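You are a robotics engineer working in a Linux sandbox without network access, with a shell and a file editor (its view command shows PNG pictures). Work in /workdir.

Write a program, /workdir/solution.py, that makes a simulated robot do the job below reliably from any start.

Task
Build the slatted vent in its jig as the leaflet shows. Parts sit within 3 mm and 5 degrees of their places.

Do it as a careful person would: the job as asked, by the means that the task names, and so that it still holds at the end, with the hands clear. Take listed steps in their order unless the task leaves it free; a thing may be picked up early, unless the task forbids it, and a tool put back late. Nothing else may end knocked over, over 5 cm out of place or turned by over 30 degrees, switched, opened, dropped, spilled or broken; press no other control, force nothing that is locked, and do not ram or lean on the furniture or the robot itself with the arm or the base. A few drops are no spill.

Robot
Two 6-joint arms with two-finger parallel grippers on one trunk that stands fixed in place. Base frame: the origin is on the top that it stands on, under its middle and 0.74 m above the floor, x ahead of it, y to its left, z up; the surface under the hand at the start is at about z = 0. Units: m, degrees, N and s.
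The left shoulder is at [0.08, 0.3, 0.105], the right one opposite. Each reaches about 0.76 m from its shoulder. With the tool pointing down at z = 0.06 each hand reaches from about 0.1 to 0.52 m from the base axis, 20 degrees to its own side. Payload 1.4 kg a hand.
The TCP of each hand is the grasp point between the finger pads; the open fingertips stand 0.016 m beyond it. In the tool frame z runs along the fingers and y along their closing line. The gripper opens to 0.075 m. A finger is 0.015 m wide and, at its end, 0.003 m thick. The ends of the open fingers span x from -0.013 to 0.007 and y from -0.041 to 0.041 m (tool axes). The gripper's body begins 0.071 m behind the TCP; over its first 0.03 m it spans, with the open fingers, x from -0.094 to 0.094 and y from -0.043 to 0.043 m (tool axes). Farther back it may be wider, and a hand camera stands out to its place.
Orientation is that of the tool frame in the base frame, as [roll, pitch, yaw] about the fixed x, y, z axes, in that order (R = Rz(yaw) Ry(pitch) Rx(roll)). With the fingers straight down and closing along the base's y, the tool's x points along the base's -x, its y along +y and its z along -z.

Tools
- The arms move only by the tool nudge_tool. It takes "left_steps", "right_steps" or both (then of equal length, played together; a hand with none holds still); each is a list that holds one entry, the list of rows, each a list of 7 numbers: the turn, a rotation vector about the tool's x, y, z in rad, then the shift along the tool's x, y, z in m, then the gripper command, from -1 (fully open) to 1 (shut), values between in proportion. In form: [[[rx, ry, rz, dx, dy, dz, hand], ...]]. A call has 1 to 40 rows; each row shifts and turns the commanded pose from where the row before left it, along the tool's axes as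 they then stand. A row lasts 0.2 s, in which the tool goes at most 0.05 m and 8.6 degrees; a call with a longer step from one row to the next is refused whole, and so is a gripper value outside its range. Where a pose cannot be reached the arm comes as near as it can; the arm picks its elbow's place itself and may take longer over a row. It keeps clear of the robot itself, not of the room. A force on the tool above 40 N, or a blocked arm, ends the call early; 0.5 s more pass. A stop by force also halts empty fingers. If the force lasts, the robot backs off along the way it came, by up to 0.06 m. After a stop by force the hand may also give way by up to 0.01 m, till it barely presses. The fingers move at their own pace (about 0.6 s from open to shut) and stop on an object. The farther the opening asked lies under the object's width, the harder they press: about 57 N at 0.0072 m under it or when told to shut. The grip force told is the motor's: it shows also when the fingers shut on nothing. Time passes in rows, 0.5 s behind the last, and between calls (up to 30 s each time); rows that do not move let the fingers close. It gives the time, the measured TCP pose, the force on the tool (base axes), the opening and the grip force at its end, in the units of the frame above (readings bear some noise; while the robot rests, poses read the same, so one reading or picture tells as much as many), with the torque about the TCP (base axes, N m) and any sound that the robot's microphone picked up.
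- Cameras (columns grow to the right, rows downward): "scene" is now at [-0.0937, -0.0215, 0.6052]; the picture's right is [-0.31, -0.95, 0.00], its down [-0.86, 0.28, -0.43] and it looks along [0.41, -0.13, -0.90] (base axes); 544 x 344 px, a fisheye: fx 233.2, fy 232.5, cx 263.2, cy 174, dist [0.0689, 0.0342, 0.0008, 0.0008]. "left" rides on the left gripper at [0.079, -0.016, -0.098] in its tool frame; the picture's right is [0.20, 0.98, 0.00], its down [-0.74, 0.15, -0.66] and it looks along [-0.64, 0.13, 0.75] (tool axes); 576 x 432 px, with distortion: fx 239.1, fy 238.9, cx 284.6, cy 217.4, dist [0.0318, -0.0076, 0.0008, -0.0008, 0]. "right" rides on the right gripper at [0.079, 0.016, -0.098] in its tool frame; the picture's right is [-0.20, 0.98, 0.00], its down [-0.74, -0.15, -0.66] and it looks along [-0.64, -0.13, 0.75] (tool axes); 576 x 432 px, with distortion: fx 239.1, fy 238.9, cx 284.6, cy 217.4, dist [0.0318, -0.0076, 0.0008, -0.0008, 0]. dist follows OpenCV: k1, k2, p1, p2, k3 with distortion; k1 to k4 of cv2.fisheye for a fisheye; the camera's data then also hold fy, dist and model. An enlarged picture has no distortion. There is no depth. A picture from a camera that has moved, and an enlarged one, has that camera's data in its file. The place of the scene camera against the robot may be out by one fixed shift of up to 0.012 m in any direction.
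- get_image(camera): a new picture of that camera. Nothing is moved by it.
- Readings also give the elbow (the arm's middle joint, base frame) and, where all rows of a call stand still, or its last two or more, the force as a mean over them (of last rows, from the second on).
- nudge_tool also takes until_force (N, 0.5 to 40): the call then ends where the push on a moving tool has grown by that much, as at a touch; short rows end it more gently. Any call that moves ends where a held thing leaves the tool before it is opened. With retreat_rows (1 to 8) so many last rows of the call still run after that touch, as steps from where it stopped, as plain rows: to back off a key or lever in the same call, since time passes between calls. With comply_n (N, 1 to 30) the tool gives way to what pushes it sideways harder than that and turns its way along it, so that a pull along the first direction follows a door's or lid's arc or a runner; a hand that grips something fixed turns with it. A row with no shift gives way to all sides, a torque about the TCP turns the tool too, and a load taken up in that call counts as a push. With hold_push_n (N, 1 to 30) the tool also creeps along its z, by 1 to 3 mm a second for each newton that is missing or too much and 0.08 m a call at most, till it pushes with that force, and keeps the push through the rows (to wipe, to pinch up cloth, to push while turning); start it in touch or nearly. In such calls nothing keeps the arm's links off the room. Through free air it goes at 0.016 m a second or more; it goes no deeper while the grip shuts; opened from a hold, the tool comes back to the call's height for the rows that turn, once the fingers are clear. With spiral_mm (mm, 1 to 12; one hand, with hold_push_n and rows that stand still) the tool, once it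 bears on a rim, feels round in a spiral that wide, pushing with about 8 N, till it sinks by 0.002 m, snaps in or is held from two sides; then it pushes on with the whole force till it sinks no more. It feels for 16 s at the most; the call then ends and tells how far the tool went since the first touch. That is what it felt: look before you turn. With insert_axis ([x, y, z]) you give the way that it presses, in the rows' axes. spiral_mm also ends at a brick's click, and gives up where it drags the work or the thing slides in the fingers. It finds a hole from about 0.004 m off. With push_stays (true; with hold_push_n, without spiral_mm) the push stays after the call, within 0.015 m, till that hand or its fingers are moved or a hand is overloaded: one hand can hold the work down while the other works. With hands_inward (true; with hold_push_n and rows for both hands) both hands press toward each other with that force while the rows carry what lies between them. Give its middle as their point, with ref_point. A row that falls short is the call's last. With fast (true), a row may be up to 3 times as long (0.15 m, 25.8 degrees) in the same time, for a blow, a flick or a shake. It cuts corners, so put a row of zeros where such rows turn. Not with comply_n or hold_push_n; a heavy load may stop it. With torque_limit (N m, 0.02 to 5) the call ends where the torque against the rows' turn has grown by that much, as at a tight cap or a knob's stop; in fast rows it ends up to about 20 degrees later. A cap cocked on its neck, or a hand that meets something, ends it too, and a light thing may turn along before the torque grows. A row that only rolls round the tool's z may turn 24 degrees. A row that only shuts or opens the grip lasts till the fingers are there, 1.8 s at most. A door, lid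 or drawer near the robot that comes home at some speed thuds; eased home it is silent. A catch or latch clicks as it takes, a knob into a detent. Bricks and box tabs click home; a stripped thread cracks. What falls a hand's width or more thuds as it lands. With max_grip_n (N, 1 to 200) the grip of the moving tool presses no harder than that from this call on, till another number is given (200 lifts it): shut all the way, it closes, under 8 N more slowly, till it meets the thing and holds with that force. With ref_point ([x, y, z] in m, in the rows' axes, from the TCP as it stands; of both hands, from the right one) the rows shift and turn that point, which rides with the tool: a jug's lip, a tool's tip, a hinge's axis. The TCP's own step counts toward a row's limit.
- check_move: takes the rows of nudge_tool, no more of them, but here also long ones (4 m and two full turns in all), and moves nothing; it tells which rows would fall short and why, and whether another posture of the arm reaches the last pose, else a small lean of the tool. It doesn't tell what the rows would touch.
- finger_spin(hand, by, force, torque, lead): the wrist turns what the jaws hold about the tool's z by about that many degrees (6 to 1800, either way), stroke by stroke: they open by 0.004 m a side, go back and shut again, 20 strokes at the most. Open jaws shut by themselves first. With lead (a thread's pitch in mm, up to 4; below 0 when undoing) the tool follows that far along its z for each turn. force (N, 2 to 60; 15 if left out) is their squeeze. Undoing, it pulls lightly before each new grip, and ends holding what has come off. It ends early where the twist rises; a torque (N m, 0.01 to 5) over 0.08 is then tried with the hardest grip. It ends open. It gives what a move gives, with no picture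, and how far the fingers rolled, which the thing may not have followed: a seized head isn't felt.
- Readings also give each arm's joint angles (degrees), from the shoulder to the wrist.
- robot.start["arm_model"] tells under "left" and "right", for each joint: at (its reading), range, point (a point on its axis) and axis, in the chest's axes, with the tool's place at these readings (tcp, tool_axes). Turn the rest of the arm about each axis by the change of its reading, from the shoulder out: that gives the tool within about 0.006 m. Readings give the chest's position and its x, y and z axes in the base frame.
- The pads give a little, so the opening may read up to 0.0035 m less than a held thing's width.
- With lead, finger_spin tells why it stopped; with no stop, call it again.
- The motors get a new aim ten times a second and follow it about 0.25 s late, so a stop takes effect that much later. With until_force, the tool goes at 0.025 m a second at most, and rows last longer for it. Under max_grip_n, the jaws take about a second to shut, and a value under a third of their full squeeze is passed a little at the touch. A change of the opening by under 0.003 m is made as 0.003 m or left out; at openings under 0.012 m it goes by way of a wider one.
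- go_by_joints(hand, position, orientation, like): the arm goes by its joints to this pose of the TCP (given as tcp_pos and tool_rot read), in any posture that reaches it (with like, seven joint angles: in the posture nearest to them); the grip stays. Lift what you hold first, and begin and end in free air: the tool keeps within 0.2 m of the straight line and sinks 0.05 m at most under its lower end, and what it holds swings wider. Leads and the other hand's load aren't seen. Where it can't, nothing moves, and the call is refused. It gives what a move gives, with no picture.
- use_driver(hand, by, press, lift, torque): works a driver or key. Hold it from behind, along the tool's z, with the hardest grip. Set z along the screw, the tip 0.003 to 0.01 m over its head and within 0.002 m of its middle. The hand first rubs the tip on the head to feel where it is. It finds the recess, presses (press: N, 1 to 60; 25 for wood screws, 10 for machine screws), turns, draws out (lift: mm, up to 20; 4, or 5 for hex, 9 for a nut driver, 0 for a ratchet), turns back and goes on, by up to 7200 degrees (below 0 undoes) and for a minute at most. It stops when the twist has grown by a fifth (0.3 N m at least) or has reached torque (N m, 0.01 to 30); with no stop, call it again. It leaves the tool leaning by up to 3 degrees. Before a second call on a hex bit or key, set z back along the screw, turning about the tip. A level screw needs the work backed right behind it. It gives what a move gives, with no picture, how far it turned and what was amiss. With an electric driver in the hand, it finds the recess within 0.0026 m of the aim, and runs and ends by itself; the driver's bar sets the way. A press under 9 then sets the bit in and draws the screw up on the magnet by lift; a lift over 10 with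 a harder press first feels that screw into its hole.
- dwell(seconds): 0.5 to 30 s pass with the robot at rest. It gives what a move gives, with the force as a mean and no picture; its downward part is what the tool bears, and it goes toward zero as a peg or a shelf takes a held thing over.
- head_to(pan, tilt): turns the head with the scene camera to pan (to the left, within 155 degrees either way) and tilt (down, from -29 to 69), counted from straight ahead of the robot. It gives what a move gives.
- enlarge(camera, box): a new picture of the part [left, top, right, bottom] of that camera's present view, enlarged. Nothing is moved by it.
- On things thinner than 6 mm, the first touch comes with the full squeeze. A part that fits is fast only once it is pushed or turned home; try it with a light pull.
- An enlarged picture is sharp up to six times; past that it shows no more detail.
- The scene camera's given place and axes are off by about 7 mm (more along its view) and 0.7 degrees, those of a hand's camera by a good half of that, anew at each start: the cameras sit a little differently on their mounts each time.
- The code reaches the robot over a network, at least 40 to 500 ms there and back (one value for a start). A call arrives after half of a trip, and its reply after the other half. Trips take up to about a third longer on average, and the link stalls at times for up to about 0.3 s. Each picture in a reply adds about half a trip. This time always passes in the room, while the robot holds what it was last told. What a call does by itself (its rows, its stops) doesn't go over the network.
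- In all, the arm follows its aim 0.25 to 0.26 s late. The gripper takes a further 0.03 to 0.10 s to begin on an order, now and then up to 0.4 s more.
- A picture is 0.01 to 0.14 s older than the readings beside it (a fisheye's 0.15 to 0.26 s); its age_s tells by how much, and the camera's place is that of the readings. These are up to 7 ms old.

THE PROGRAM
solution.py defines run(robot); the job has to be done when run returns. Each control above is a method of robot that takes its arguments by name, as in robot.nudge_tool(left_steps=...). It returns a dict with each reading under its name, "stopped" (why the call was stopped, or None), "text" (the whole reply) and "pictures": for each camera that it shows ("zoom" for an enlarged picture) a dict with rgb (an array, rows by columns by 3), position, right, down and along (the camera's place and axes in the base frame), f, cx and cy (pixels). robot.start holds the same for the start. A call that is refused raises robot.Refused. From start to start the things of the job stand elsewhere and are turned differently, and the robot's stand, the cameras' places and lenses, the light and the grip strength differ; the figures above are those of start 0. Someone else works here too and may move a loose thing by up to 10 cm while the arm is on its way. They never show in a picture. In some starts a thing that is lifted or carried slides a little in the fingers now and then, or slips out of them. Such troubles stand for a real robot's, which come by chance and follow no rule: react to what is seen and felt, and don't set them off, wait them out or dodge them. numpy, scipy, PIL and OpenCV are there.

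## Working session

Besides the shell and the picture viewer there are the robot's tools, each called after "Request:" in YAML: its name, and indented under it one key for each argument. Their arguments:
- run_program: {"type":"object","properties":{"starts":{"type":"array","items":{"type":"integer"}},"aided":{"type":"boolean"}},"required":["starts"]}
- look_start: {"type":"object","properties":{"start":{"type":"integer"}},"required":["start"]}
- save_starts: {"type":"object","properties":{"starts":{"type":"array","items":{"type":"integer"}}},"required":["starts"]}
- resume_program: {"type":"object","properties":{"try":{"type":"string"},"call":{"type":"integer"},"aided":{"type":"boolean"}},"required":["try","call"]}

Start 0 reads:
clock: 0.0
left_tcp_pos: [0.3981, 0.294, 0.1147]
left_tool_rot: [-179.2, -0.5, -179.8]
left_force: [-0.2, -0.4, -0.4]
left_moment: [-0.01, -0.03, 0.02]
left_width: 0.0749
left_gripper_force: 0.1
left_joint angles: [0.6, 25.2, 0.0, 76.2, 79.2, 89.2, 0.7]
left_elbow: [0.192, 0.299, 0.3439]
right_tcp_pos: [0.398, -0.2951, 0.1219]
right_tool_rot: [179.3, -1.2, -179.1]
right_force: [-0.1, -0.3, 0.1]
right_moment: [0.01, 0.0, 0.02]
right_width: 0.0749
right_gripper_force: 0.1
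right_joint angles: [0.5, 25.9, 0.0, 73.6, 81.7, 89.3, -0.3]
right_elbow: [0.1951, -0.2992, 0.342]
chest position: [0.0, 0.0002, 0.1051]
chest axes: [[1.0, 0.0, 0.0], [0.0, 1.0, 0.0], [0.0, 0.0, 1.0]]
head pan, tilt: [-18.0, 64.6]
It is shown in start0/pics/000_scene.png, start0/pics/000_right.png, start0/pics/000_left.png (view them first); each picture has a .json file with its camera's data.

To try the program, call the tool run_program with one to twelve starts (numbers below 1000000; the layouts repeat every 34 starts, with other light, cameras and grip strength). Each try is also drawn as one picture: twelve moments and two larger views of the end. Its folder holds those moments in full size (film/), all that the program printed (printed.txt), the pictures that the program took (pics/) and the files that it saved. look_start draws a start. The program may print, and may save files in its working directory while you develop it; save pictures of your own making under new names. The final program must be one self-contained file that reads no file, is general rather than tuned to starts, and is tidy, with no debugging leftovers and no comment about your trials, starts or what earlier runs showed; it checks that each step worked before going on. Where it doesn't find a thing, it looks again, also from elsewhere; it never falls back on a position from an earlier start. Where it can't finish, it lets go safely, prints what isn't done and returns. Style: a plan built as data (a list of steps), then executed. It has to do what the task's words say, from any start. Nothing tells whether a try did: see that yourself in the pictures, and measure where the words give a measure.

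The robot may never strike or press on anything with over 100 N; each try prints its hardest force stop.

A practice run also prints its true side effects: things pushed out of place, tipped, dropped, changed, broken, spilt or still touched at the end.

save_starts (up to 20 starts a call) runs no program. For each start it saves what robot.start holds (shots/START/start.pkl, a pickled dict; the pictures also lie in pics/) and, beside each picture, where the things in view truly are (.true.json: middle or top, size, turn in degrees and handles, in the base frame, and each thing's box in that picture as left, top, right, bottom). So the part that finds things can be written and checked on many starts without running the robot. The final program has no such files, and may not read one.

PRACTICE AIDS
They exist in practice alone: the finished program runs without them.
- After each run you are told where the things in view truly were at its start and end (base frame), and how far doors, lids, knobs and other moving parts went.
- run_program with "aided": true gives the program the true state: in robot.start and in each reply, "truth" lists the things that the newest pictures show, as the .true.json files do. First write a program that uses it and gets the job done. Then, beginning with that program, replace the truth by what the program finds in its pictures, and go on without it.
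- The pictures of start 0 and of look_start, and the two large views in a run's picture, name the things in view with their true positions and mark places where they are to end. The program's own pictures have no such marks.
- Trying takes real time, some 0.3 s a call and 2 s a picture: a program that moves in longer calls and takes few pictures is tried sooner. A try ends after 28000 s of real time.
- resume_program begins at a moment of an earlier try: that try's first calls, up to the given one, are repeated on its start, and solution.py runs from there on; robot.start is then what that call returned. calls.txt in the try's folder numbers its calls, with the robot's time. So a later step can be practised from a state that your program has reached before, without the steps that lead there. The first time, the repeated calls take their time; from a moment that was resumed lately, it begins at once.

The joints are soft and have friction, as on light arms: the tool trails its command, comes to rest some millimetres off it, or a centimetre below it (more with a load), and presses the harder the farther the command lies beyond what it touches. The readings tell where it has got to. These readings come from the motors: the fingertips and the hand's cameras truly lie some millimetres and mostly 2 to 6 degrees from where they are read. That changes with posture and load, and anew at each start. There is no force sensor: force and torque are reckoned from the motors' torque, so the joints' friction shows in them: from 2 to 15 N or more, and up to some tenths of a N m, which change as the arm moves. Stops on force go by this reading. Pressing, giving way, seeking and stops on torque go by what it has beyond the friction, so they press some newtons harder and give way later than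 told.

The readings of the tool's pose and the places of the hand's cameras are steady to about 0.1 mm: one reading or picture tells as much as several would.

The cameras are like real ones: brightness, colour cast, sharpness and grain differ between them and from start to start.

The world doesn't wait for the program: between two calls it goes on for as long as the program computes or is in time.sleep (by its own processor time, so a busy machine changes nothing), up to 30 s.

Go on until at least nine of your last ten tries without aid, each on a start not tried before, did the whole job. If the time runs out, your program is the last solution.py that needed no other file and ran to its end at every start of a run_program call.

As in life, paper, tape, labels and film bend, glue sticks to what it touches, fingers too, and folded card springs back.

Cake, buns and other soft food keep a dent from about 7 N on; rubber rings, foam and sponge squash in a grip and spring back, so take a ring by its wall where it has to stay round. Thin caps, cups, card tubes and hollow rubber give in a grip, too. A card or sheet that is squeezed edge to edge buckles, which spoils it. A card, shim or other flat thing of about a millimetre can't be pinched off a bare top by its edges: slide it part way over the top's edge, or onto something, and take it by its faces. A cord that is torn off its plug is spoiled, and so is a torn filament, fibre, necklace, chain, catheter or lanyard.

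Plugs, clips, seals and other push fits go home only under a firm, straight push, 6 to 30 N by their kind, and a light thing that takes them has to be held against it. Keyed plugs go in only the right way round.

```bash
cd /workdir; ls -laR . | head -50; for f in start0/pics/*.json; do echo $f; cat $f; echo; done; nproc; free -g; python3 -c "import cv2, scipy, numpy; print(cv2.__version__, scipy.__version__, numpy.__version__)"
```

```text
.:
total 16
drwxr-xr-x  4 agent agent 4096 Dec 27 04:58 .
drwxr-xr-x 22 root  root  4096 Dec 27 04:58 ..
drwxr-xr-x  2 agent agent 4096 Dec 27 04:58 pics
drwxr-xr-x  3 agent agent 4096 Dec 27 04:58 start0

./pics:
total 8
drwxr-xr-x 2 agent agent 4096 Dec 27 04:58 .
drwxr-xr-x 4 agent agent 4096 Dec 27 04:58 ..

./start0:
total 12
drwxr-xr-x 3 agent agent 4096 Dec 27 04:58 .
drwxr-xr-x 4 agent agent 4096 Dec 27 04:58 ..
drwxr-xr-x 2 agent agent 4096 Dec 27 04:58 pics

./start0/pics:
total 968
drwxr-xr-x 2 agent agent   4096 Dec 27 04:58 .
drwxr-xr-x 3 agent agent   4096 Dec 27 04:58 ..
-rw-r--r-- 1 agent agent    275 Jan  1  1970 000_left.json
-rw-r--r-- 1 agent agent 363402 Jan  1  1970 000_left.png
-rw-r--r-- 1 agent agent    279 Jan  1  1970 000_right.json
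-rw-r--r-- 1 agent agent 316412 Jan  1  1970 000_right.png
-rw-r--r-- 1 agent agent    275 Jan  1  1970 000_scene.json
-rw-r--r-- 1 agent agent 285573 Jan  1  1970 000_scene.png
start0/pics/000_left.json
{"position": [0.3213, 0.28, 0.2145], "right": [-0.2061, 0.9785, -0.0097], "down": [0.744, 0.1631, 0.6481], "along": [0.6356, 0.1264, -0.7615], "f": 239.1, "cx": 284.6, "cy": 217.4, "fy": 238.9, "dist": [0.0318, -0.0076, 0.0008, -0.0008, 0], "model": "radial", "age_s": 0.102}
start0/pics/000_right.json
{"position": [0.3201, -0.2818, 0.2218], "right": [0.1881, 0.9821, 0.0093], "down": [0.7546, -0.1506, 0.6388], "along": [0.6288, -0.1132, -0.7693], "f": 239.1, "cx": 284.6, "cy": 217.4, "fy": 238.9, "dist": [0.0318, -0.0076, 0.0008, -0.0008, 0], "model": "radial", "age_s": 0.112}
start0/pics/000_scene.json
{"position": [-0.0937, -0.0215, 0.6052], "right": [-0.3088, -0.9511, 0.0], "down": [-0.8594, 0.279, -0.4285], "along": [0.4075, -0.1323, -0.9036], "f": 233.2, "cx": 263.2, "cy": 174.0, "fy": 232.5, "dist": [0.0689, 0.0342, 0.0008, 0.0008], "model": "fisheye", "age_s": 0.211}
2
               total        used        free      shared  buff/cache   available
Mem:               3           0           3           0           0           3
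Swap:              0           0           0
4.12.0 1.16.1 2.3.5
```

View /workdir/start0/pics/000_scene.png

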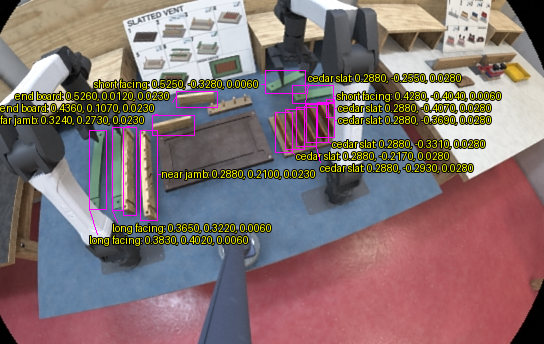

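View /workdir/start0/pics/000_right.png

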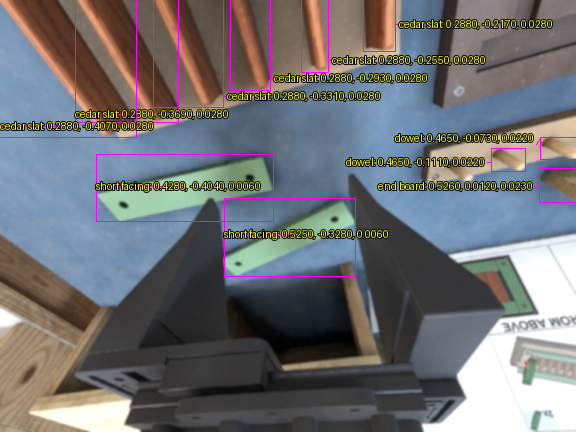

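View /workdir/start0/pics/000_left.png

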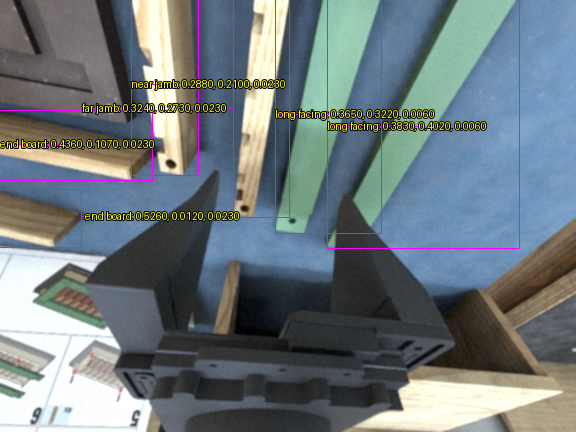

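```bash
cd /workdir; cat > solution.py <<'E'
import numpy as np, cv2, pickle
def sv(r,name):
    for k,p in r['pictures'].items():
        cv2.imwrite(f'{name}_{k}.png', p['rgb'][:,:,::-1])
def run(robot):
    s=robot.start
    print({k:v for k,v in s.items() if k!='pictures'})
    print({k:{a:b for a,b in v.items() if a!='rgb'} for k,v in s['pictures'].items()})
    r=robot.head_to(pan=0,tilt=35)
    print(r['text'])
    r=robot.get_image(camera='scene'); sv(r,'a')
    r=robot.enlarge(camera='scene',box=[170,90,370,220]); sv(r,'b')
    print(r['text'])
    print({k:{a:b for a,b in v.items() if a!='rgb'} for k,v in r['pictures'].items()})
E
```

```text
(no output)
```

Request:
run_program:
  starts: [0]
  aided: true

```text
start 0: the program ran to its end; ended at 2 s after 3 calls; force stops 0; side effects: none; picture: runs/001_start0/film.png
truly, at the start (base frame, m): near jamb middle [0.288, 0.21, 0.023], turned 179.0 degrees; end board middle [0.436, 0.107, 0.023], turned -4.0 degrees; long facing middle [0.365, 0.322, 0.006], turned 0.0 degrees; short facing middle [0.428, -0.404, 0.006], turned -2.0 degrees; far jamb middle [0.324, 0.273, 0.023], turned -2.0 degrees; end board middle [0.526, 0.012, 0.023], turned -13.0 degrees; long facing middle [0.383, 0.402, 0.006], turned -3.0 degrees; short facing middle [0.525, -0.328, 0.006], turned -163.0 degrees; cedar slat middle [0.288, -0.217, 0.028], turned -90.0 degrees; cedar slat middle [0.288, -0.255, 0.028], turned -90.0 degrees; cedar slat middle [0.288, -0.293, 0.028], turned -90.0 degrees; cedar slat middle [0.288, -0.331, 0.028], turned -90.0 degrees; cedar slat middle [0.288, -0.369, 0.028], turned -90.0 degrees; cedar slat middle [0.288, -0.407, 0.028], turned -90.0 degrees; dowel middle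 [0.465, -0.073, 0.022], turned -90.0 degrees; dowel middle [0.465, -0.111, 0.022], turned -90.0 degrees
truly, at the end (base frame, m): near jamb middle [0.288, 0.21, 0.023], turned 179.0 degrees; end board middle [0.436, 0.107, 0.023], turned -4.0 degrees; long facing middle [0.365, 0.322, 0.006], turned 0.0 degrees; short facing middle [0.428, -0.404, 0.006], turned -2.0 degrees; far jamb middle [0.324, 0.273, 0.023], turned -2.0 degrees; end board middle [0.526, 0.012, 0.023], turned -13.0 degrees; long facing middle [0.383, 0.402, 0.006], turned -3.0 degrees; short facing middle [0.525, -0.328, 0.006], turned -163.0 degrees; cedar slat middle [0.288, -0.217, 0.028], turned -90.0 degrees; cedar slat middle [0.288, -0.255, 0.028], turned -90.0 degrees; cedar slat middle [0.288, -0.293, 0.028], turned -90.0 degrees; cedar slat middle [0.288, -0.331, 0.028], turned -90.0 degrees; cedar slat middle [0.288, -0.369, 0.028], turned -90.0 degrees; cedar slat middle [0.288, -0.407, 0.028], turned -90.0 degrees; dowel middle [0.465, -0.035, 0.022], turned -90.0 degrees; dowel middle [0.465, -0.073, 0.022], turned -90.0 degrees
, [0.08, -0.2998, 0.0], [0.1955, -0.2987, 0.2374], [0.447, -0.2963, 0.2562], [0.4849, -0.296, 0.1814], [0.4447, -0.296, 0.1469]], 'axis': [[0.0, 0.0, 1.0], [-0.0094, 1.0, 0.0], [0.0, 0.0, 0.0], [-0.0094, 1.0, 0.0], [-0.0094, 1.0, 0.0], [-0.9997, -0.0094, 0.0214], [-0.0215, 0.0118, -0.9997]], 'slides': [False, False, False, False, False, False, False], 'tcp': [0.3978, -0.2951, 0.0169], 'tool_axes': [[-0.9997, -0.015, 0.0213], [-0.0147, 0.9998, 0.0121], [-0.0215, 0.0118, -0.9997]]}}}
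{'scene': {'position': array([-0.0937, -0.0215,  0.6052]), 'right': array([-0.3088, -0.9511,  0.    ]), 'down': array([-0.8594,  0.279 , -0.4285]), 'along': array([ 0.4075, -0.1323, -0.9036]), 'f': 233.2, 'cx': 263.2, 'cy': 174.0, 'fy': 232.5, 'dist': array([0.0689, 0.0342, 0.0008, 0.0008]), 'model': 'fisheye', 'age_s': 0.211}, 'right': {'position': array([ 0.3201, -0.2818,  0.2218]), 'right': array([0.1881, 0.9821, 0.0093]), 'down': array([ 0.7546, -0.1506,  0.6388]), 'along': array([ 0.6288, -0.1132, -0.7693]), 'f': 239.1, 'cx': 284.6, 'cy': 217.4, 'fy': 238.9, 'dist': array([ 0.0318, -0.0076,  0.0008, -0.0008,  0.    ]), 'model': 'radial', 'age_s': 0.112}, 'left': {'position': array([0.3213, 0.28  , 0.2145]), 'right': array([-0.2061,  0.9785, -0.0097]), 'down': array([0.744 , 0.1631, 0.6481]), 'along': array([ 0.6356,  0.1264, -0.7615]), 'f': 239.1, 'cx': 284.6, 'cy': 217.4, 'fy': 238.9, 'dist': array([ 0.0318, -0.0076,  0.0008, -0.0008,  0.    ]), 'model': 'radial', 'age_s': 0.102}}
clock: 1.4
left_tcp_pos: [0.3982, 0.2938, 0.1147]
left_tool_rot: [-179.2, -0.5, -179.9]
left_force: [-0.2, -0.5, 0.1]
left_moment: [0.0, 0.0, 0.0]
left_width: 0.0749
left_gripper_force: 0.0
left_joint angles: [0.6, 25.2, 0.0, 76.2, 79.2, 89.2, 0.7]
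left_elbow: [0.192, 0.299, 0.3439]
right_tcp_pos: [0.3981, -0.2948, 0.1219]
right_tool_rot: [179.3, -1.2, -179.1]
right_force: [-0.3, 0.2, 0.7]
right_moment: [-0.01, 0.0, 0.01]
right_width: 0.0749
right_gripper_force: 0.1
right_joint angles: [0.6, 25.9, 0.0, 73.6, 81.7, 89.3, -0.3]
right_elbow: [0.1951, -0.2992, 0.342]
chest position: [0.0, 0.0002, 0.1051]
chest axes: [[1.0, 0.0, 0.0], [0.0, 1.0, 0.0], [0.0, 0.0, 1.0]]
head pan, tilt: [0.1, 35.0]
2.50 times; it has an f, cx and cy of its own
{'zoom': {'position': array([-5.550e-02,  2.000e-04,  6.513e-01]), 'right': array([ 0.0013, -1.    ,  0.    ]), 'down': array([-5.737e-01, -7.000e-04, -8.191e-01]), 'along': array([ 0.8191,  0.001 , -0.5737]), 'f': 582.9, 'cx': 251.5, 'cy': 325.5, 'age_s': 0.214}}
```

Request:
save_starts:
  starts: [0,1,2,3,4,5,6,7,8,9,10,11,12,13,14,15,16,17,18,19]

```text
shots/0: start.pkl, pics/000_scene.true.json, pics/000_right.true.json, pics/000_left.true.json
shots/1: start.pkl, pics/000_scene.true.json, pics/000_right.true.json, pics/000_left.true.json
shots/2: start.pkl, pics/000_scene.true.json, pics/000_right.true.json, pics/000_left.true.json
shots/3: start.pkl, pics/000_scene.true.json, pics/000_right.true.json, pics/000_left.true.json
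shots/4: start.pkl, pics/000_scene.true.json, pics/000_right.true.json, pics/000_left.true.json
shots/5: start.pkl, pics/000_scene.true.json, pics/000_right.true.json, pics/000_left.true.json
shots/6: start.pkl, pics/000_scene.true.json, pics/000_right.true.json, pics/000_left.true.json
shots/7: start.pkl, pics/000_scene.true.json, pics/000_right.true.json, pics/000_left.true.json
shots/8: start.pkl, pics/000_scene.true.json, pics/000_right.true.json, pics/000_left.true.json
shots/9: start.pkl, pics/000_scene.true.json, pics/000_right.true.json, pics/000_left.true.json
shots/10: start.pkl, pics/000_scene.true.json, pics/000_right.true.json, pics/000_left.true.json
shots/11: start.pkl, pics/000_scene.true.json, pics/000_right.true.json, pics/000_left.true.json
shots/12: start.pkl, pics/000_scene.true.json, pics/000_right.true.json, pics/000_left.true.json
shots/13: start.pkl, pics/000_scene.true.json, pics/000_right.true.json, pics/000_left.true.json
shots/14: start.pkl, pics/000_scene.true.json, pics/000_right.true.json, pics/000_left.true.json
shots/15: start.pkl, pics/000_scene.true.json, pics/000_right.true.json, pics/000_left.true.json
shots/16: start.pkl, pics/000_scene.true.json, pics/000_right.true.json, pics/000_left.true.json
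shots/17: start.pkl, pics/000_scene.true.json, pics/000_right.true.json, pics/000_left.true.json
shots/18: start.pkl, pics/000_scene.true.json, pics/000_right.true.json, pics/000_left.true.json
shots/19: start.pkl, pics/000_scene.true.json, pics/000_right.true.json, pics/000_left.true.json
```

```bash
cd /workdir; ls -R runs/001_start0; cat runs/001_start0/printed.txt | cut -c1-6000; cat shots/0/pics/000_scene.true.json; echo; cat runs/001_start0/calls.txt
```

```text
runs/001_start0:
a_scene.png
b_zoom.png
calls.txt
film
film.png
pics
printed.txt
solution.py

runs/001_start0/film:
00_0s.png
01_0s.png
02_0s.png
03_2s.png
04_2s.png
05_2s.png
06_2s.png
07_2s.png
08_2s.png
09_2s.png
10_2s.png
11_2s.png

runs/001_start0/pics:
000_left.json
000_left.png
000_right.json
000_right.png
000_scene.json
000_scene.png
002_scene.json
002_scene.png
003_zoom.json
003_zoom.png
{'stopped': None, 'text': 'clock: 0.0\nleft_tcp_pos: [0.3981, 0.294, 0.1147]\nleft_tool_rot: [-179.2, -0.5, -179.8]\nleft_force: [-0.2, -0.4, -0.4]\nleft_moment: [-0.01, -0.03, 0.02]\nleft_width: 0.0749\nleft_gripper_force: 0.1\nleft_joint angles: [0.6, 25.2, 0.0, 76.2, 79.2, 89.2, 0.7]\nleft_elbow: [0.192, 0.299, 0.3439]\nright_tcp_pos: [0.398, -0.2951, 0.1219]\nright_tool_rot: [179.3, -1.2, -179.1]\nright_force: [-0.1, -0.3, 0.1]\nright_moment: [0.01, 0.0, 0.02]\nright_width: 0.0749\nright_gripper_force: 0.1\nright_joint angles: [0.5, 25.9, 0.0, 73.6, 81.7, 89.3, -0.3]\nright_elbow: [0.1951, -0.2992, 0.342]\nchest position: [0.0, 0.0002, 0.1051]\nchest axes: [[1.0, 0.0, 0.0], [0.0, 1.0, 0.0], [0.0, 0.0, 1.0]]\nhead pan, tilt: [-18.0, 64.6]', 'clock': 0.0, 'left_tcp_pos': [0.3981, 0.294, 0.1147], 'left_tool_rot': [-179.2, -0.5, -179.8], 'left_force': [-0.2, -0.4, -0.4], 'left_moment': [-0.01, -0.03, 0.02], 'left_width':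 0.0749, 'left_gripper_force': 0.1, 'left_joint angles': [0.6, 25.2, 0.0, 76.2, 79.2, 89.2, 0.7], 'left_elbow': [0.192, 0.299, 0.3439], 'right_tcp_pos': [0.398, -0.2951, 0.1219], 'right_tool_rot': [179.3, -1.2, -179.1], 'right_force': [-0.1, -0.3, 0.1], 'right_moment': [0.01, 0.0, 0.02], 'right_width': 0.0749, 'right_gripper_force': 0.1, 'right_joint angles': [0.5, 25.9, 0.0, 73.6, 81.7, 89.3, -0.3], 'right_elbow': [0.1951, -0.2992, 0.342], 'chest position': [0.0, 0.0002, 0.1051], 'chest axes': [[1.0, 0.0, 0.0], [0.0, 1.0, 0.0], [0.0, 0.0, 1.0]], 'head pan, tilt': [-18.0, 64.6], 'truth': [{'name': 'near jamb', 'centre': [0.288, 0.21, 0.023], 'size': [0.29, 0.018, 0.046], 'yaw': 179.0, 'tilt': 0, 'foot_top_z': [0.0, 0.046]}, {'name': 'end board', 'centre': [0.436, 0.107, 0.023], 'size': [0.012, 0.131, 0.046], 'yaw': -4.0, 'tilt': 0, 'foot_top_z': [0.0, 0.046]}, {'name': 'long facing', 'centre': [0.365, 0.322, 0.006], 'size': [0.309, 0.036, 0.012], 'yaw': 0.0, 'tilt': 0, 'foot_top_z': [0.0, 0.012]}, {'name': 'short facing', 'centre': [0.428, -0.404, 0.006], 'size': [0.036, 0.174, 0.012], 'yaw': -2.0, 'tilt': 0, 'foot_top_z': [0.0, 0.012]}, {'name': 'far jamb', 'centre': [0.324, 0.273, 0.023], 'size': [0.29, 0.018, 0.046], 'yaw': -2.0, 'tilt': 0, 'foot_top_z': [0.0, 0.046]}, {'name': 'end board', 'centre': [0.526, 0.012, 0.023], 'size': [0.012, 0.131, 0.046], 'yaw': -13.0, 'tilt': 0, 'foot_top_z': [0.0, 0.046]}, {'name': 'long facing', 'centre': [0.383, 0.402, 0.006], 'size': [0.309, 0.036, 0.012], 'yaw': -3.0, 'tilt': 0, 'foot_top_z': [0.0, 0.012]}, {'name': 'short facing', 'centre': [0.525, -0.328, 0.006], 'size': [0.036, 0.174, 0.012], 'yaw': -163.0, 'tilt': 0, 'foot_top_z': [0.0, 0.012]}, {'name': 'cedar slat', 'centre': [0.288, -0.217, 0.028], 'size': [0.006, 0.131, 0.048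], 'yaw': -90.0, 'tilt': 0, 'foot_top_z': [0.004, 0.052]}, {'name': 'cedar slat', 'centre': [0.288, -0.255, 0.028], 'size': [0.006, 0.131, 0.048], 'yaw': -90.0, 'tilt': 0, 'foot_top_z': [0.004, 0.052]}, {'name': 'cedar slat', 'centre': [0.288, -0.293, 0.028], 'size': [0.006, 0.131, 0.048], 'yaw': -90.0, 'tilt': 0, 'foot_top_z': [0.004, 0.052]}, {'name': 'cedar slat', 'centre': [0.288, -0.331, 0.028], 'size': [0.006, 0.131, 0.048], 'yaw': -90.0, 'tilt': 0, 'foot_top_z': [0.004, 0.052]}, {'name': 'cedar slat', 'centre': [0.288, -0.369, 0.028], 'size': [0.006, 0.131, 0.048], 'yaw': -90.0, 'tilt': 0, 'foot_top_z': [0.004, 0.052]}, {'name': 'cedar slat', 'centre': [0.288, -0.407, 0.028], 'size': [0.006, 0.131, 0.048], 'yaw': -90.0, 'tilt': 0, 'foot_top_z': [0.004, 0.052]}, {'name': 'dowel', 'centre': [0.465, -0.073, 0.022], 'size': [0.008, 0.008, 0.038], 'yaw': -90.0, 'tilt': 0, 'foot_top_z': [0.003, 0.041]}, {'name': 'dowel', 'centre': [0.465, -0.111, 0.022], 'size': [0.008, 0.008, 0.038], 'yaw': -90.0, 'tilt': 0, 'foot_top_z': [0.003, 0.041]}], 'arm_model': {'left': {'at': [0.55, 25.19, 0.0, 76.16, 79.18, 89.22, 0.71], 'range': [[-148.0, 173.0], [-88.0, 118.0], [0.0, 0.0], [2.0, 175.0], [-88.0, 88.0], [2.0, 178.0], [-118.0, 118.0]], 'point': [[0.06, 0.3, -0.0409], [0.08, 0.2998, 0.0], [0.08, 0.2998, 0.0], [0.1924, 0.2987, 0.2389], [0.4444, 0.2963, 0.2495], [0.4832, 0.2959, 0.1752], [0.4434, 0.2958, 0.1402]], 'axis': [[0.0, 0.0, -1.0], [0.0097, 1.0, 0.0], [0.0, 0.0, 0.0], [0.0097, 1.0, 0.0], [0.0097, 1.0, 0.0], [0.9999, -0.0097, -0.0093], [0.0095, 0.0135, 0.9999]], 'slides': [False, False, False, False, False, False, False], 'tcp': [0.3981, 0.2939, 0.0097], 'tool_axes': [[-1.0, -0.0027, 0.0095], [-0.0028, 0.9999, -0.0135], [-0.0095, -0.0135, -0.9999]]}, 'right': {'at': [0.54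, 25.94, 0.0, 73.55, 81.74, 89.31, -0.32], 'range': [[-148.0, 173.0], [-88.0, 118.0], [0.0, 0.0], [2.0, 175.0], [-88.0, 88.0], [2.0, 178.0], [-118.0, 118.0]], 'point': [[0.06, -0.3, -0.0409], [0.08, -0.2998, 0.0], [0.08, -0.2998, 0.0], [0.1955, -0.2987, 0.2374], [0.447, -0.2963, 0.2562], [0.4849, -0.296, 0.1814], [0.4447, -0.296, 0.1469]], 'axis': [[0.0, 0.0, 1.0], [-0.0094, 1.0, 0.0], [0.0, 0.0, 0.0], [-0.0094, 1.0, 0.0], [-0.0094, 1.0, 0.0], [-0.9997, -0.0094, 0.0214], [-0.0215, 0.0118, -0.9997]], 'slides': [False, False, False, False, False, False, False], 'tcp': [0.3978, -0.2951, 0.0169], 'tool_axes': [[-0.9997, -0.015, 0.0213], [-0.0147, 0.9998, 0.0121], [-0.0215, 0.0118, -0.9997]]}}}
{'scene': {'position': array([-0.0937, -0.0215,  0.6052]), 'right': array([-0.3088, -0.9511,  0.    ]), 'down': array([-0.8594,  0.279 , -0.4285]), 'along': array([ 0.4075, -0.1323, -0.9036]), 'f': 233.2, 'cx': 263.2, 'cy': 174.0, 'fy': 232.5, 'dist': array([0.0689, 0.0342, 0.0008, 0.0008]), 'model': 'fisheye', 'age_s': 0.211}, 'right': {'position': array([ 0.3201, -0.2818,  0.2218]), 'right': array([0.1881, 0.9821, 0.0093]), 'down': array([ 0.7546, -0.1506,  0.6388]), 'along': array([ 0.6288, -0.1132, -0.7693]), 'f': 239.1, 'cx': 284.6, 'cy': 217.4, 'fy': 238.9, 'dist': array([ 0.0318, -0.0076,  0.0008, -0.0008,  0.    ]), 'model': 'radial', 'age_s': 0.112}, 'left': {'position': array([0.3213, 0.28  , 0.2145]), 'right': array([-0.2061,  0.9785, -0.0097]), 'down': array([0.744 , 0.1631, 0.6481]), 'along': array([ 0.6356,  0.1264, -0.7615]), 'f': 239.1, 'cx': 284.6, 'cy': 217.4, 'fy': 238.9, 'dist': array([ 0.0318, -0.0076,  0.0008, -0.0008,  0.    ]), 'model': 'radial', 'age_s': 0.102}}
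clock: 1.4
left_tcp_pos: [0.3982, 0.2938, 0.1147]
left_tool_rot: [-179.2, -0.5, -179.9]
left_force: [-0.2, -0.5, 0.1]
left_moment: [0.0, 0.0, 0.0]
left_width: 0.0749
left_gripper_force: 0.0
left_joint angles: [0.6, 25.2, 0.0, 76.2, 79.2, 89.2, 0.7]
left_elbow: [0.192, 0.299, 0.3439]
right_tcp_pos: [0.3981, -0.2948, 0.1219]
right_tool_rot: [179.3, -1.2, -179.1]
right_force: [-0.3, 0.2, 0.7]
right_moment: [-0.01, 0.0, 0.01]
right_width: 0.0749
right_gripper_force: 0.1
right_joint angles: [0.6, 25.9, 0.0, 73.6, 81.7, 89.3, -0.3]
right_elbow: [0.1951, -0.2992, 0.342]
chest position: [0.0, 0.0002, 0.1051]
chest axes: [[1.0, 0.0, 0.0], [0.0, 1.0, 0.0], [0.0, 0.0, 1.0]]
head pan, tilt: [0.1, 35.0]
2.50 times; it has an f, cx and cy of its own
{'zoom': {'position': array([-5.550e-02,  2.000e-04,  6.513e-01]), 'right': array([ 0.0013, -1.    ,  0.    ]), 'down': array([-5.737e-01, -7.000e-04, -8.191e-01]), 'along': array([ 0.8191,  0.001 , -0.5737]), 'f': 582.9, 'cx': 251.5, 'cy': 325.5, 'age_s': 0.214}}
{"time_s": 0.0, "things": [{"name": "near jamb", "centre": [0.288, 0.21, 0.023], "size": [0.29, 0.018, 0.046], "yaw": 179.0, "tilt": 0, "foot_top_z": [0.0, 0.046], "box": [140, 130, 157, 220]}, {"name": "end board", "centre": [0.436, 0.107, 0.023], "size": [0.012, 0.131, 0.046], "yaw": -4.0, "tilt": 0, "foot_top_z": [0.0, 0.046], "box": [152, 115, 194, 135]}, {"name": "long facing", "centre": [0.365, 0.322, 0.006], "size": [0.309, 0.036, 0.012], "yaw": 0.0, "tilt": 0, "foot_top_z": [0.0, 0.012], "box": [112, 127, 123, 210]}, {"name": "short facing", "centre": [0.428, -0.404, 0.006], "size": [0.036, 0.174, 0.012], "yaw": -2.0, "tilt": 0, "foot_top_z": [0.0, 0.012], "box": [292, 85, 333, 103]}, {"name": "far jamb", "centre": [0.324, 0.273, 0.023], "size": [0.29, 0.018, 0.046], "yaw":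 -2.0, "tilt": 0, "foot_top_z": [0.0, 0.046], "box": [123, 127, 136, 215]}, {"name": "end board", "centre": [0.526, 0.012, 0.023], "size": [0.012, 0.131, 0.046], "yaw": -13.0, "tilt": 0, "foot_top_z": [0.0, 0.046], "box": [176, 91, 217, 107]}, {"name": "long facing", "centre": [0.383, 0.402, 0.006], "size": [0.309, 0.036, 0.012], "yaw": -3.0, "tilt": 0, "foot_top_z": [0.0, 0.012], "box": [89, 130, 106, 209]}, {"name": "short facing", "centre": [0.525, -0.328, 0.006], "size": [0.036, 0.174, 0.012], "yaw": -163.0, "tilt": 0, "foot_top_z": [0.0, 0.012], "box": [265, 70, 305, 93]}, {"name": "cedar slat", "centre": [0.288, -0.217, 0.028], "size": [0.006, 0.131, 0.048], "yaw": -90.0, "tilt": 0, "foot_top_z": [0.004, 0.052], "box": [275, 112, 292, 152]}, {"name": "cedar slat", "centre": [0.288, -0.255, 0.028], "size": [0.006, 0.131, 0.048], "yaw": -90.0, "tilt": 0, "foot_top_z": [0.004, 0.052], "box": [285, 109, 304, 149]}, {"name": "cedar slat", "centre": [0.288, -0.293, 0.028], "size": [0.006, 0.131, 0.048], "yaw": -90.0, "tilt": 0, "foot_top_z": [0.004, 0.052], "box": [296, 107, 316, 146]}, {"name": "cedar slat", "centre": [0.288, -0.331, 0.028], "size": [0.006, 0.131, 0.048], "yaw": -90.0, "tilt": 0, "foot_top_z": [0.004, 0.052], "box": [306, 104, 328, 142]}, {"name": "cedar slat", "centre": [0.288, -0.369, 0.028], "size": [0.006, 0.131, 0.048], "yaw": -90.0, "tilt": 0, "foot_top_z": [0.004, 0.052], "box": [317, 102, 334, 137]}, {"name": "cedar slat", "centre": [0.288, -0.407, 0.028], "size": [0.006, 0.131, 0.048], "yaw": -90.0, "tilt": 0, "foot_top_z": [0.004, 0.052], "box": [326, 99, 334, 117]}, {"name": "dowel", "centre": [0.465, -0.073, 0.022], "size": [0.008, 0.008, 0.038], "yaw": -90.0, "tilt": 0, "foot_top_z": [0.003, 0.041]}, {"name": "dowel", "centre": [0.465, -0.111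, 0.022], "size": [0.008, 0.008, 0.038], "yaw": -90.0, "tilt": 0, "foot_top_z": [0.003, 0.041]}]}
1 1.4 s head_to
2 1.6 s get_image
3 1.9 s enlarge
```

View /workdir/runs/001_start0/film.png

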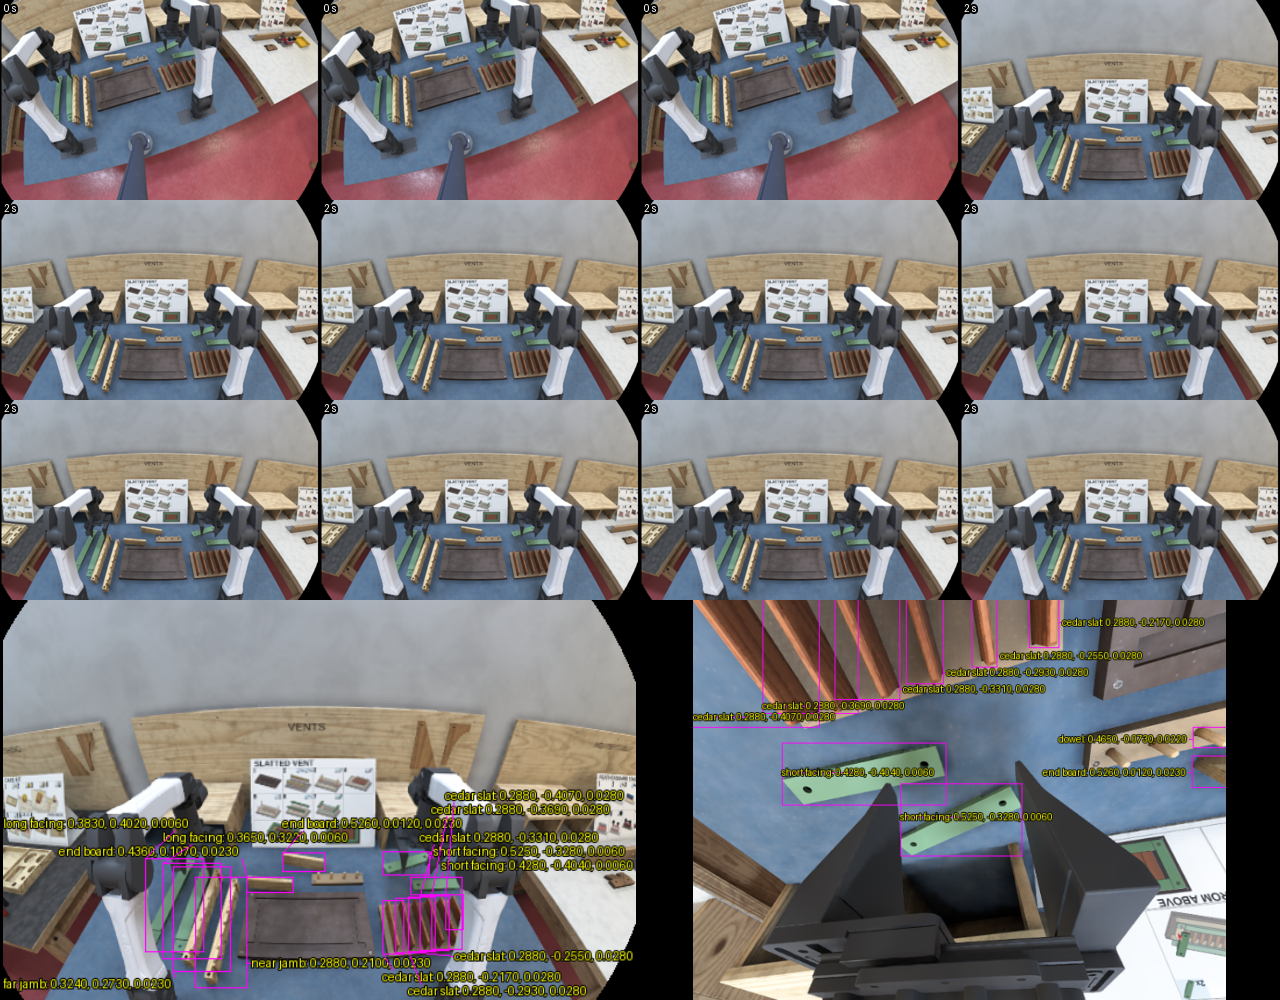

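```bash
cd /workdir; cat > solution.py <<'E'
import numpy as np, cv2, pickle
def sv(r,name):
    for k,p in r['pictures'].items():
        cv2.imwrite(f'{name}_{k}.png', p['rgb'][:,:,::-1])
def run(robot):
    r=robot.head_to(pan=0,tilt=35)
    r=robot.enlarge(camera='scene',box=[205,130,330,215]); sv(r,'l0')
    print(r['text'], r['pictures']['zoom']['rgb'].shape)
    r=robot.enlarge(camera='scene',box=[210,133,270,175]); sv(r,'l1')
    print(r['text'], r['pictures']['zoom']['rgb'].shape)
    r=robot.enlarge(camera='scene',box=[265,133,325,175]); sv(r,'l2')
    r=robot.enlarge(camera='scene',box=[210,163,270,205]); sv(r,'l3')
    r=robot.enlarge(camera='scene',box=[265,163,325,205]); sv(r,'l4')
    r=robot.head_to(pan=0,tilt=60)
    r=robot.get_image(camera='scene'); sv(r,'s')
    r=robot.enlarge(camera='scene',box=[200,100,330,200]); sv(r,'j')
    print(r['text'], r['pictures']['zoom']['rgb'].shape)
    r=robot.enlarge(camera='scene',box=[120,100,250,220]); sv(r,'jl')
    r=robot.enlarge(camera='scene',box=[300,90,430,200]); sv(r,'jr')
    r=robot.enlarge(camera='scene',box=[0,0,544,344]); sv(r,'all')
    print(r['text'], r['pictures']['zoom']['rgb'].shape)
E
```

```text
(no output)
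```

Request:
run_program:
  starts: [0]
  aided: true

```text
start 0: the program ran to its end; ended at 6 s after 12 calls; force stops 0; side effects: none; picture: runs/003_start0/film.png
truly, at the start (base frame, m): near jamb middle [0.288, 0.21, 0.023], turned 179.0 degrees; end board middle [0.436, 0.107, 0.023], turned -4.0 degrees; long facing middle [0.365, 0.322, 0.006], turned 0.0 degrees; short facing middle [0.428, -0.404, 0.006], turned -2.0 degrees; far jamb middle [0.324, 0.273, 0.023], turned -2.0 degrees; end board middle [0.526, 0.012, 0.023], turned -13.0 degrees; long facing middle [0.383, 0.402, 0.006], turned -3.0 degrees; short facing middle [0.525, -0.328, 0.006], turned -163.0 degrees; cedar slat middle [0.288, -0.217, 0.028], turned -90.0 degrees; cedar slat middle [0.288, -0.255, 0.028], turned -90.0 degrees; cedar slat middle [0.288, -0.293, 0.028], turned -90.0 degrees; cedar slat middle [0.288, -0.331, 0.028], turned -90.0 degrees; cedar slat middle [0.288, -0.369, 0.028], turned -90.0 degrees; cedar slat middle [0.288, -0.407, 0.028], turned -90.0 degrees; dowel middle [0.465, -0.073, 0.022], turned -90.0 degrees; dowel middle [0.465, -0.111, 0.022], turned -90.0 degrees
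truly, at the end (base frame, m): near jamb middle [0.288, 0.21, 0.023], turned 179.0 degrees; end board middle [0.436, 0.107, 0.023], turned -4.0 degrees; long facing middle [0.365, 0.322, 0.006], turned 0.0 degrees; short facing middle [0.428, -0.404, 0.006], turned -2.0 degrees; far jamb middle [0.324, 0.273, 0.023], turned -2.0 degrees; end board middle [0.526, 0.012, 0.023], turned -13.0 degrees; long facing middle [0.383, 0.402, 0.006], turned -3.0 degrees; short facing middle [0.525, -0.328, 0.006], turned -163.0 degrees; cedar slat middle [0.288, -0.217, 0.028], turned -90.0 degrees; cedar slat middle [0.288, -0.255, 0.028], turned -90.0 degrees; cedar slat middle [0.288, -0.293, 0.028], turned -90.0 degrees; cedar slat middle [0.288, -0.331, 0.028], turned -90.0 degrees; cedar slat middle [0.288, -0.369, 0.028], turned -90.0 degrees; cedar slat middle [0.288, -0.407, 0.028], turned -90.0 degrees; dowel middle [0.465, -0.073, 0.022], turned -90.0 degrees; dowel middle [0.465, -0.111, 0.022], turned -90.0 degrees
4.23 times; it has an f, cx and cy of its own (544, 544, 3)
8.70 times; it has an f, cx and cy of its own (544, 544, 3)
3.99 times; it has an f, cx and cy of its own (544, 544, 3)
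0.54 times; it has an f, cx and cy of its own (544, 544, 3)
```

```bash
cd /workdir/runs/003_start0; python3 -c "
import cv2,numpy as np
a=[cv2.imread(f'l{i}_zoom.png') for i in range(1,5)]
cv2.imwrite('/workdir/pics/leaf.png',np.vstack([np.hstack(a[:2]),np.hstack(a[2:])]))
a=[cv2.imread(f'{i}_zoom.png') for i in ['jl','j','jr','l0']]
cv2.imwrite('/workdir/pics/parts.png',np.vstack([np.hstack(a[:2]),np.hstack(a[2:])]))
"
```

```text
(no output)
```

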